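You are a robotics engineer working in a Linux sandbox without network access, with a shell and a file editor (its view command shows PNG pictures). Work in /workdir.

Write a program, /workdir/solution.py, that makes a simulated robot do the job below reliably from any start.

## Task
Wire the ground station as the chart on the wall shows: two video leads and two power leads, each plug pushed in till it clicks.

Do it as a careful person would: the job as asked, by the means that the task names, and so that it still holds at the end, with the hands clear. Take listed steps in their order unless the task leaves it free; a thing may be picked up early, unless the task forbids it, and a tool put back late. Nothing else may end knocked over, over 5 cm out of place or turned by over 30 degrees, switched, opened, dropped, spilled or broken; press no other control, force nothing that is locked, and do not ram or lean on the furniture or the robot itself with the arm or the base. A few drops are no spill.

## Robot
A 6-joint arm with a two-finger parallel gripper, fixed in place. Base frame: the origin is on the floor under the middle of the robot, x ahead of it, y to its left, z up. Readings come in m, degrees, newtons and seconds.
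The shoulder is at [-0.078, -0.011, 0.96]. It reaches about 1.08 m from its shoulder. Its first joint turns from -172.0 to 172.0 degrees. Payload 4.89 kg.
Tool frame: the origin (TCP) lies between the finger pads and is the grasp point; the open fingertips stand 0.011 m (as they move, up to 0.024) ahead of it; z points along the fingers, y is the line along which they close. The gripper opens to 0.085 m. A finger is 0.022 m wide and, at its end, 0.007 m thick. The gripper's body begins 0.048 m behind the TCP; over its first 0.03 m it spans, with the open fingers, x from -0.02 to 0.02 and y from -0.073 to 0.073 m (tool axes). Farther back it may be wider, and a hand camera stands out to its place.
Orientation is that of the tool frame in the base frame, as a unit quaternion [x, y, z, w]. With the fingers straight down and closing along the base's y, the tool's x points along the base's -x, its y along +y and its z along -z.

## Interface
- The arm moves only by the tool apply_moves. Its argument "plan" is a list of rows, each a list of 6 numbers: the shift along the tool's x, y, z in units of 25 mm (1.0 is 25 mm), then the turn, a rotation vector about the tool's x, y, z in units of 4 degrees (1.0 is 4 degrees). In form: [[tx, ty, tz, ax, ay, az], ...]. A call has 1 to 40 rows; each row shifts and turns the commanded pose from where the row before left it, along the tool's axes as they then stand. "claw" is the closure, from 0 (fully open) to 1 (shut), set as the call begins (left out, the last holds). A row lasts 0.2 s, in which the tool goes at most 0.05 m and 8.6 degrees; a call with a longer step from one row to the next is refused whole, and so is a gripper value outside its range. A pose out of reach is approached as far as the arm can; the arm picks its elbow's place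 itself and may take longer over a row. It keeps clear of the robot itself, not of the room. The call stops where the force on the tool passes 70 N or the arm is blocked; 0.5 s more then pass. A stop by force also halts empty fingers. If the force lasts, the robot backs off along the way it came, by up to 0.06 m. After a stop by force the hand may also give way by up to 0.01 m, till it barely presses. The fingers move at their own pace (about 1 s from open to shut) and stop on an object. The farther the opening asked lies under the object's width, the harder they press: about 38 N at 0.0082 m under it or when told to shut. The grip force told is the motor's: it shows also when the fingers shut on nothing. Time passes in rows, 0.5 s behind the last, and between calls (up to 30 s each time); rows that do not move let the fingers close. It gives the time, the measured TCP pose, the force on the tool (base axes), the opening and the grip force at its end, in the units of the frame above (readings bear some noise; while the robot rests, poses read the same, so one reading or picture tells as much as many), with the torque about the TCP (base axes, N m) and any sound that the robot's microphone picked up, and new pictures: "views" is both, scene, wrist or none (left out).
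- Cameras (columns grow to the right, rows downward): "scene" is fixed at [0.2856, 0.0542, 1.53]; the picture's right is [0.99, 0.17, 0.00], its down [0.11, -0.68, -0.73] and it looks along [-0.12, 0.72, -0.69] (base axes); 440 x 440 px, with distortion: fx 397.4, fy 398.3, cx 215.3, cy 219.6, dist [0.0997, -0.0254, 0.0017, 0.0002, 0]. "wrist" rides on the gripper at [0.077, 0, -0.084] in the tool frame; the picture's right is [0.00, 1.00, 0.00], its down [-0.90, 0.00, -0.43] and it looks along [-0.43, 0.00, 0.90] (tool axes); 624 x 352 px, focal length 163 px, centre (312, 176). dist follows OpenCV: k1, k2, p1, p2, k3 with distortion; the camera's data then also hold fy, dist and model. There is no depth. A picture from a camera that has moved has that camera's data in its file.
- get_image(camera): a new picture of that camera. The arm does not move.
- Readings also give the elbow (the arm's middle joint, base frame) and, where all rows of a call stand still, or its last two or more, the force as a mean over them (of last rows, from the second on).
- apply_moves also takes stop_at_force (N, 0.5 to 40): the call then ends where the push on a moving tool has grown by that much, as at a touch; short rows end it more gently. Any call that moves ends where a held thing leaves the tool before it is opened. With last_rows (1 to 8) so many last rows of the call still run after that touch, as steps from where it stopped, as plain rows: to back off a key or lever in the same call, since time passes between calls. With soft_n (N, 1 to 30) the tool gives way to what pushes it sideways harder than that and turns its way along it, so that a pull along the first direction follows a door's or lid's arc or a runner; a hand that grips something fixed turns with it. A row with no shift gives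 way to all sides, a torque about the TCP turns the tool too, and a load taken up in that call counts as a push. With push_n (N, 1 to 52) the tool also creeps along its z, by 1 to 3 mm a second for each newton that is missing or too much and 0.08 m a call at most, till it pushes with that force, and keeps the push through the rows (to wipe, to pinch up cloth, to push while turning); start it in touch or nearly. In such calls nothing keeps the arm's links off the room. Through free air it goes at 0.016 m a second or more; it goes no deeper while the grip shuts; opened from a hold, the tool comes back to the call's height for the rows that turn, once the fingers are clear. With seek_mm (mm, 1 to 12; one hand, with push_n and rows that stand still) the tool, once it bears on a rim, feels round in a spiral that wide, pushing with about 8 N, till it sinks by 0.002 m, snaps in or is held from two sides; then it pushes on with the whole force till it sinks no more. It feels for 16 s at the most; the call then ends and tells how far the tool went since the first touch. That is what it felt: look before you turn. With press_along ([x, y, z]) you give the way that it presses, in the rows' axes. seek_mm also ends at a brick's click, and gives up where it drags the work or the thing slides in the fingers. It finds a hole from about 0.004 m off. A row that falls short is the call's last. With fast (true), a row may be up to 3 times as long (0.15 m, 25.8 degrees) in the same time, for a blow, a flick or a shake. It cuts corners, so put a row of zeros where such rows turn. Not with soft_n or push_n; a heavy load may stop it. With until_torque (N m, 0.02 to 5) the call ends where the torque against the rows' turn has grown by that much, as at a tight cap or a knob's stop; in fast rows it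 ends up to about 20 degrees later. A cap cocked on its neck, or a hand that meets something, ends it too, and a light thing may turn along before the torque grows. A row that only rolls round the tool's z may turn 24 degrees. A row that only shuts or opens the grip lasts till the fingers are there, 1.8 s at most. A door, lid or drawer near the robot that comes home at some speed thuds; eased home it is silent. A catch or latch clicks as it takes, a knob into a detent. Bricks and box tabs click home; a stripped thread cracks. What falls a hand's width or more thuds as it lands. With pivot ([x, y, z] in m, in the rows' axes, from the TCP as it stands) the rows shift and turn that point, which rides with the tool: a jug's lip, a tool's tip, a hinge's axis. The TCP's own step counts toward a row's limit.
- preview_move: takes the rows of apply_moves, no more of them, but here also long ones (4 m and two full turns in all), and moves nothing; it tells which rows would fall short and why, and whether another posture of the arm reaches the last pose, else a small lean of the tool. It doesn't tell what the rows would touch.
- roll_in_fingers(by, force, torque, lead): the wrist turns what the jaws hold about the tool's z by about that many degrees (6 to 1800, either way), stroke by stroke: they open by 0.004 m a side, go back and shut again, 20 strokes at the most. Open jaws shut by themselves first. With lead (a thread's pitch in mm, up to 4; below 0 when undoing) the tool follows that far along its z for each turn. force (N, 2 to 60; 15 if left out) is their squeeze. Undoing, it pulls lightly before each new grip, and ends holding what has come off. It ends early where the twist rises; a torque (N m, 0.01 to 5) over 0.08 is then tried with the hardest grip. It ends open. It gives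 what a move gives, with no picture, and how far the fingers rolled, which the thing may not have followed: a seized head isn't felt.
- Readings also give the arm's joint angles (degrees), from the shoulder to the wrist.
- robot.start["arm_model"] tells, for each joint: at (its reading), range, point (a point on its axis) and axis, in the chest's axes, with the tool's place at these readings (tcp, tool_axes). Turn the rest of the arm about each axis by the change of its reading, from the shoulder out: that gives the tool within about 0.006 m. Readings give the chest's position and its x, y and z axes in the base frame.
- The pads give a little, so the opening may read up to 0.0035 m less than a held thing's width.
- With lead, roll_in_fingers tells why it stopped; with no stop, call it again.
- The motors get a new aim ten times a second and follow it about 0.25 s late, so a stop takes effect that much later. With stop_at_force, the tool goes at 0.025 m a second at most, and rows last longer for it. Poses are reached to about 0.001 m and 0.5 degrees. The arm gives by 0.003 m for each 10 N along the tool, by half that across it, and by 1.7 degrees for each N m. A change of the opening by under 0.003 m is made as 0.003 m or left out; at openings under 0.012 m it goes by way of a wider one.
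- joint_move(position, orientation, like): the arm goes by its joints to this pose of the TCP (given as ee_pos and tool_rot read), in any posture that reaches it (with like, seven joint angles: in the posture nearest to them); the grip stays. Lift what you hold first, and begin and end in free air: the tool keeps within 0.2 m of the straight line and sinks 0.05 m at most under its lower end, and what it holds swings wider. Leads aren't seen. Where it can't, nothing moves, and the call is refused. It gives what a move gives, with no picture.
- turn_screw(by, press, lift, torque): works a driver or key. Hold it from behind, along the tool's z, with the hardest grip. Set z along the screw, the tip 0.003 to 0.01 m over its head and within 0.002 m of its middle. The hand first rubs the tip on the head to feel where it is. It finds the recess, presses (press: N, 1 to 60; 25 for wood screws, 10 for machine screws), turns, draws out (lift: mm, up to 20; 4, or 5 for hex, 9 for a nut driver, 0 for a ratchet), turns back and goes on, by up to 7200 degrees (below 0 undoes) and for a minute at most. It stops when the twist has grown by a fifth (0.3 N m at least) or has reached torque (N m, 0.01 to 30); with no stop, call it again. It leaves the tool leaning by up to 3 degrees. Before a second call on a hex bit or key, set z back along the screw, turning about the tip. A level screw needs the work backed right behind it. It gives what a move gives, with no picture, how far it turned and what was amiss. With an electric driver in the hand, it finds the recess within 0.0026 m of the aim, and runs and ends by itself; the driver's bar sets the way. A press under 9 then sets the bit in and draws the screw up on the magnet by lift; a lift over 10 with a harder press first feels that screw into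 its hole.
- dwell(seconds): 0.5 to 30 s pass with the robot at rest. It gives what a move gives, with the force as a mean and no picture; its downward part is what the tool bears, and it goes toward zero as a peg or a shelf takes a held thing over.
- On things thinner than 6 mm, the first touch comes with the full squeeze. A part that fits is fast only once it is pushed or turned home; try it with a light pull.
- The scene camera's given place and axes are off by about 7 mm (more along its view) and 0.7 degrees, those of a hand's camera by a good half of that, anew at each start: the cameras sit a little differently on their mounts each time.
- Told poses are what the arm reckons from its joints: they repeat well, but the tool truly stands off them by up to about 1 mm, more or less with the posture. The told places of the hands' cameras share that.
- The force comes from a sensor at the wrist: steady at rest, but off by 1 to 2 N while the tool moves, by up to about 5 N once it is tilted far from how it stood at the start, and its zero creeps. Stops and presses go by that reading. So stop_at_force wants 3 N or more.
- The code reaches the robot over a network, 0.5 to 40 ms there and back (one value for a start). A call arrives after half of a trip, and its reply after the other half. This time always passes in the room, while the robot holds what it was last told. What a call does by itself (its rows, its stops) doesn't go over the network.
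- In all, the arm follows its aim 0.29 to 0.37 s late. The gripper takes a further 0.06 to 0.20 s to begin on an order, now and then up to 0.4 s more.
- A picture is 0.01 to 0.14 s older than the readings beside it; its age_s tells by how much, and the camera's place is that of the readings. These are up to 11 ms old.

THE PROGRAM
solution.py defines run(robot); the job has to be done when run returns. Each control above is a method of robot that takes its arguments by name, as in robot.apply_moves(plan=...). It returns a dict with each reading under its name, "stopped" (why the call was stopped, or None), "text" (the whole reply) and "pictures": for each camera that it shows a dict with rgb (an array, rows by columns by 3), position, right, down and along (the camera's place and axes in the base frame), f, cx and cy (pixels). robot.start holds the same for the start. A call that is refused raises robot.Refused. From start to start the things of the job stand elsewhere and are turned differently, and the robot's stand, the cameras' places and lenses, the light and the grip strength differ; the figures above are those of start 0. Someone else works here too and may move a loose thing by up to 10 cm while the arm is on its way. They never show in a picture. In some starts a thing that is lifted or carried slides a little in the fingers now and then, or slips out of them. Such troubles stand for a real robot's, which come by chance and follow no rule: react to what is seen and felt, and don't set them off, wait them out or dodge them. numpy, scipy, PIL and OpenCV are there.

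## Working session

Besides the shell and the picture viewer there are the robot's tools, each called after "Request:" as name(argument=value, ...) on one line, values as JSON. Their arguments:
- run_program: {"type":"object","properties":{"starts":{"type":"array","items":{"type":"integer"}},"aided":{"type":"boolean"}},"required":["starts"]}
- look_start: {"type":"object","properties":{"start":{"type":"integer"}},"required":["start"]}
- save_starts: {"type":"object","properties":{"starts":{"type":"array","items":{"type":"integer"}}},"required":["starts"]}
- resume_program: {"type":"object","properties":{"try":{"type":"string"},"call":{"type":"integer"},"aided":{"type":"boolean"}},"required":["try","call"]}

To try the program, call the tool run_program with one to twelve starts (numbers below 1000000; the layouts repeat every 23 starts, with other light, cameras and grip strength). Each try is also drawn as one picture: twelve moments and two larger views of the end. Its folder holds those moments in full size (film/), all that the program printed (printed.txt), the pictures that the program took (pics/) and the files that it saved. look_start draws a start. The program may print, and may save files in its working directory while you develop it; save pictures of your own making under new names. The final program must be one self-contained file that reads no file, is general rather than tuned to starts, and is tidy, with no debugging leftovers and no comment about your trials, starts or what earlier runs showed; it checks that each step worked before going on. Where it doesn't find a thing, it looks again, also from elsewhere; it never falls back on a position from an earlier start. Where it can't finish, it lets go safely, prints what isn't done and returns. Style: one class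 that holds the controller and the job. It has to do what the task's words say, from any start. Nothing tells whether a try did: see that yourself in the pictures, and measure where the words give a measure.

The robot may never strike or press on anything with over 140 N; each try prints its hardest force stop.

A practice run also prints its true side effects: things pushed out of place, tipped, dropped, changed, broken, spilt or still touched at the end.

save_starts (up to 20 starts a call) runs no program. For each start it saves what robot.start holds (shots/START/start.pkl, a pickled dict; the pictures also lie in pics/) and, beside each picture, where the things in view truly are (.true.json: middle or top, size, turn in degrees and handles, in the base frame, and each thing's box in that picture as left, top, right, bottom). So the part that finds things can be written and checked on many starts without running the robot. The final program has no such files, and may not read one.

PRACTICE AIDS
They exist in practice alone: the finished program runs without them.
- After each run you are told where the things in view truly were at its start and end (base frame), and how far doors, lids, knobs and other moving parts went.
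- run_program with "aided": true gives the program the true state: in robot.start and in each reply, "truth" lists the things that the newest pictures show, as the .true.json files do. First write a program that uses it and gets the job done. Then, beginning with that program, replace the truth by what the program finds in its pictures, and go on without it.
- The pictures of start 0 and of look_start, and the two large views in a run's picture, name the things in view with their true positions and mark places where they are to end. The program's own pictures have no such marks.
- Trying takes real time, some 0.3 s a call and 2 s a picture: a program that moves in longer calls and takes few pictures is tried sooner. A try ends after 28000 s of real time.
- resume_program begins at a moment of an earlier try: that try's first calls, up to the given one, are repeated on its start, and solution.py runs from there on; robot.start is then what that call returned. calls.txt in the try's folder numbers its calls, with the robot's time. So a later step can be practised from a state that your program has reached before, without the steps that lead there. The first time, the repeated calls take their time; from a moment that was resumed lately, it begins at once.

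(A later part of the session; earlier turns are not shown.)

View /tmp/ends.png

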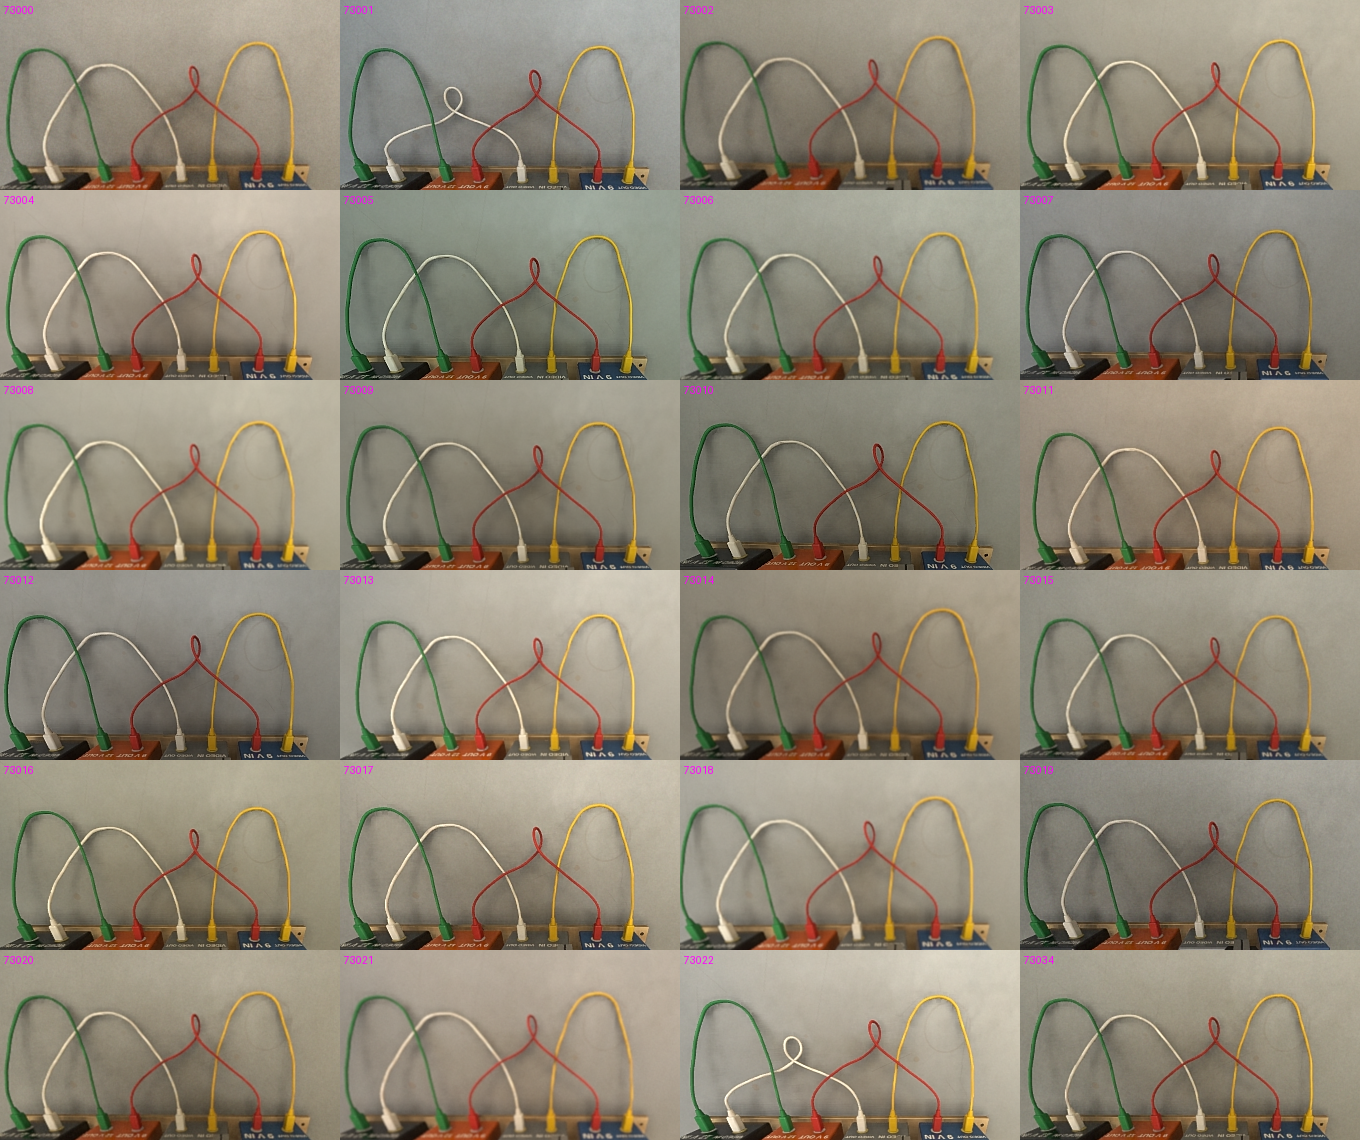

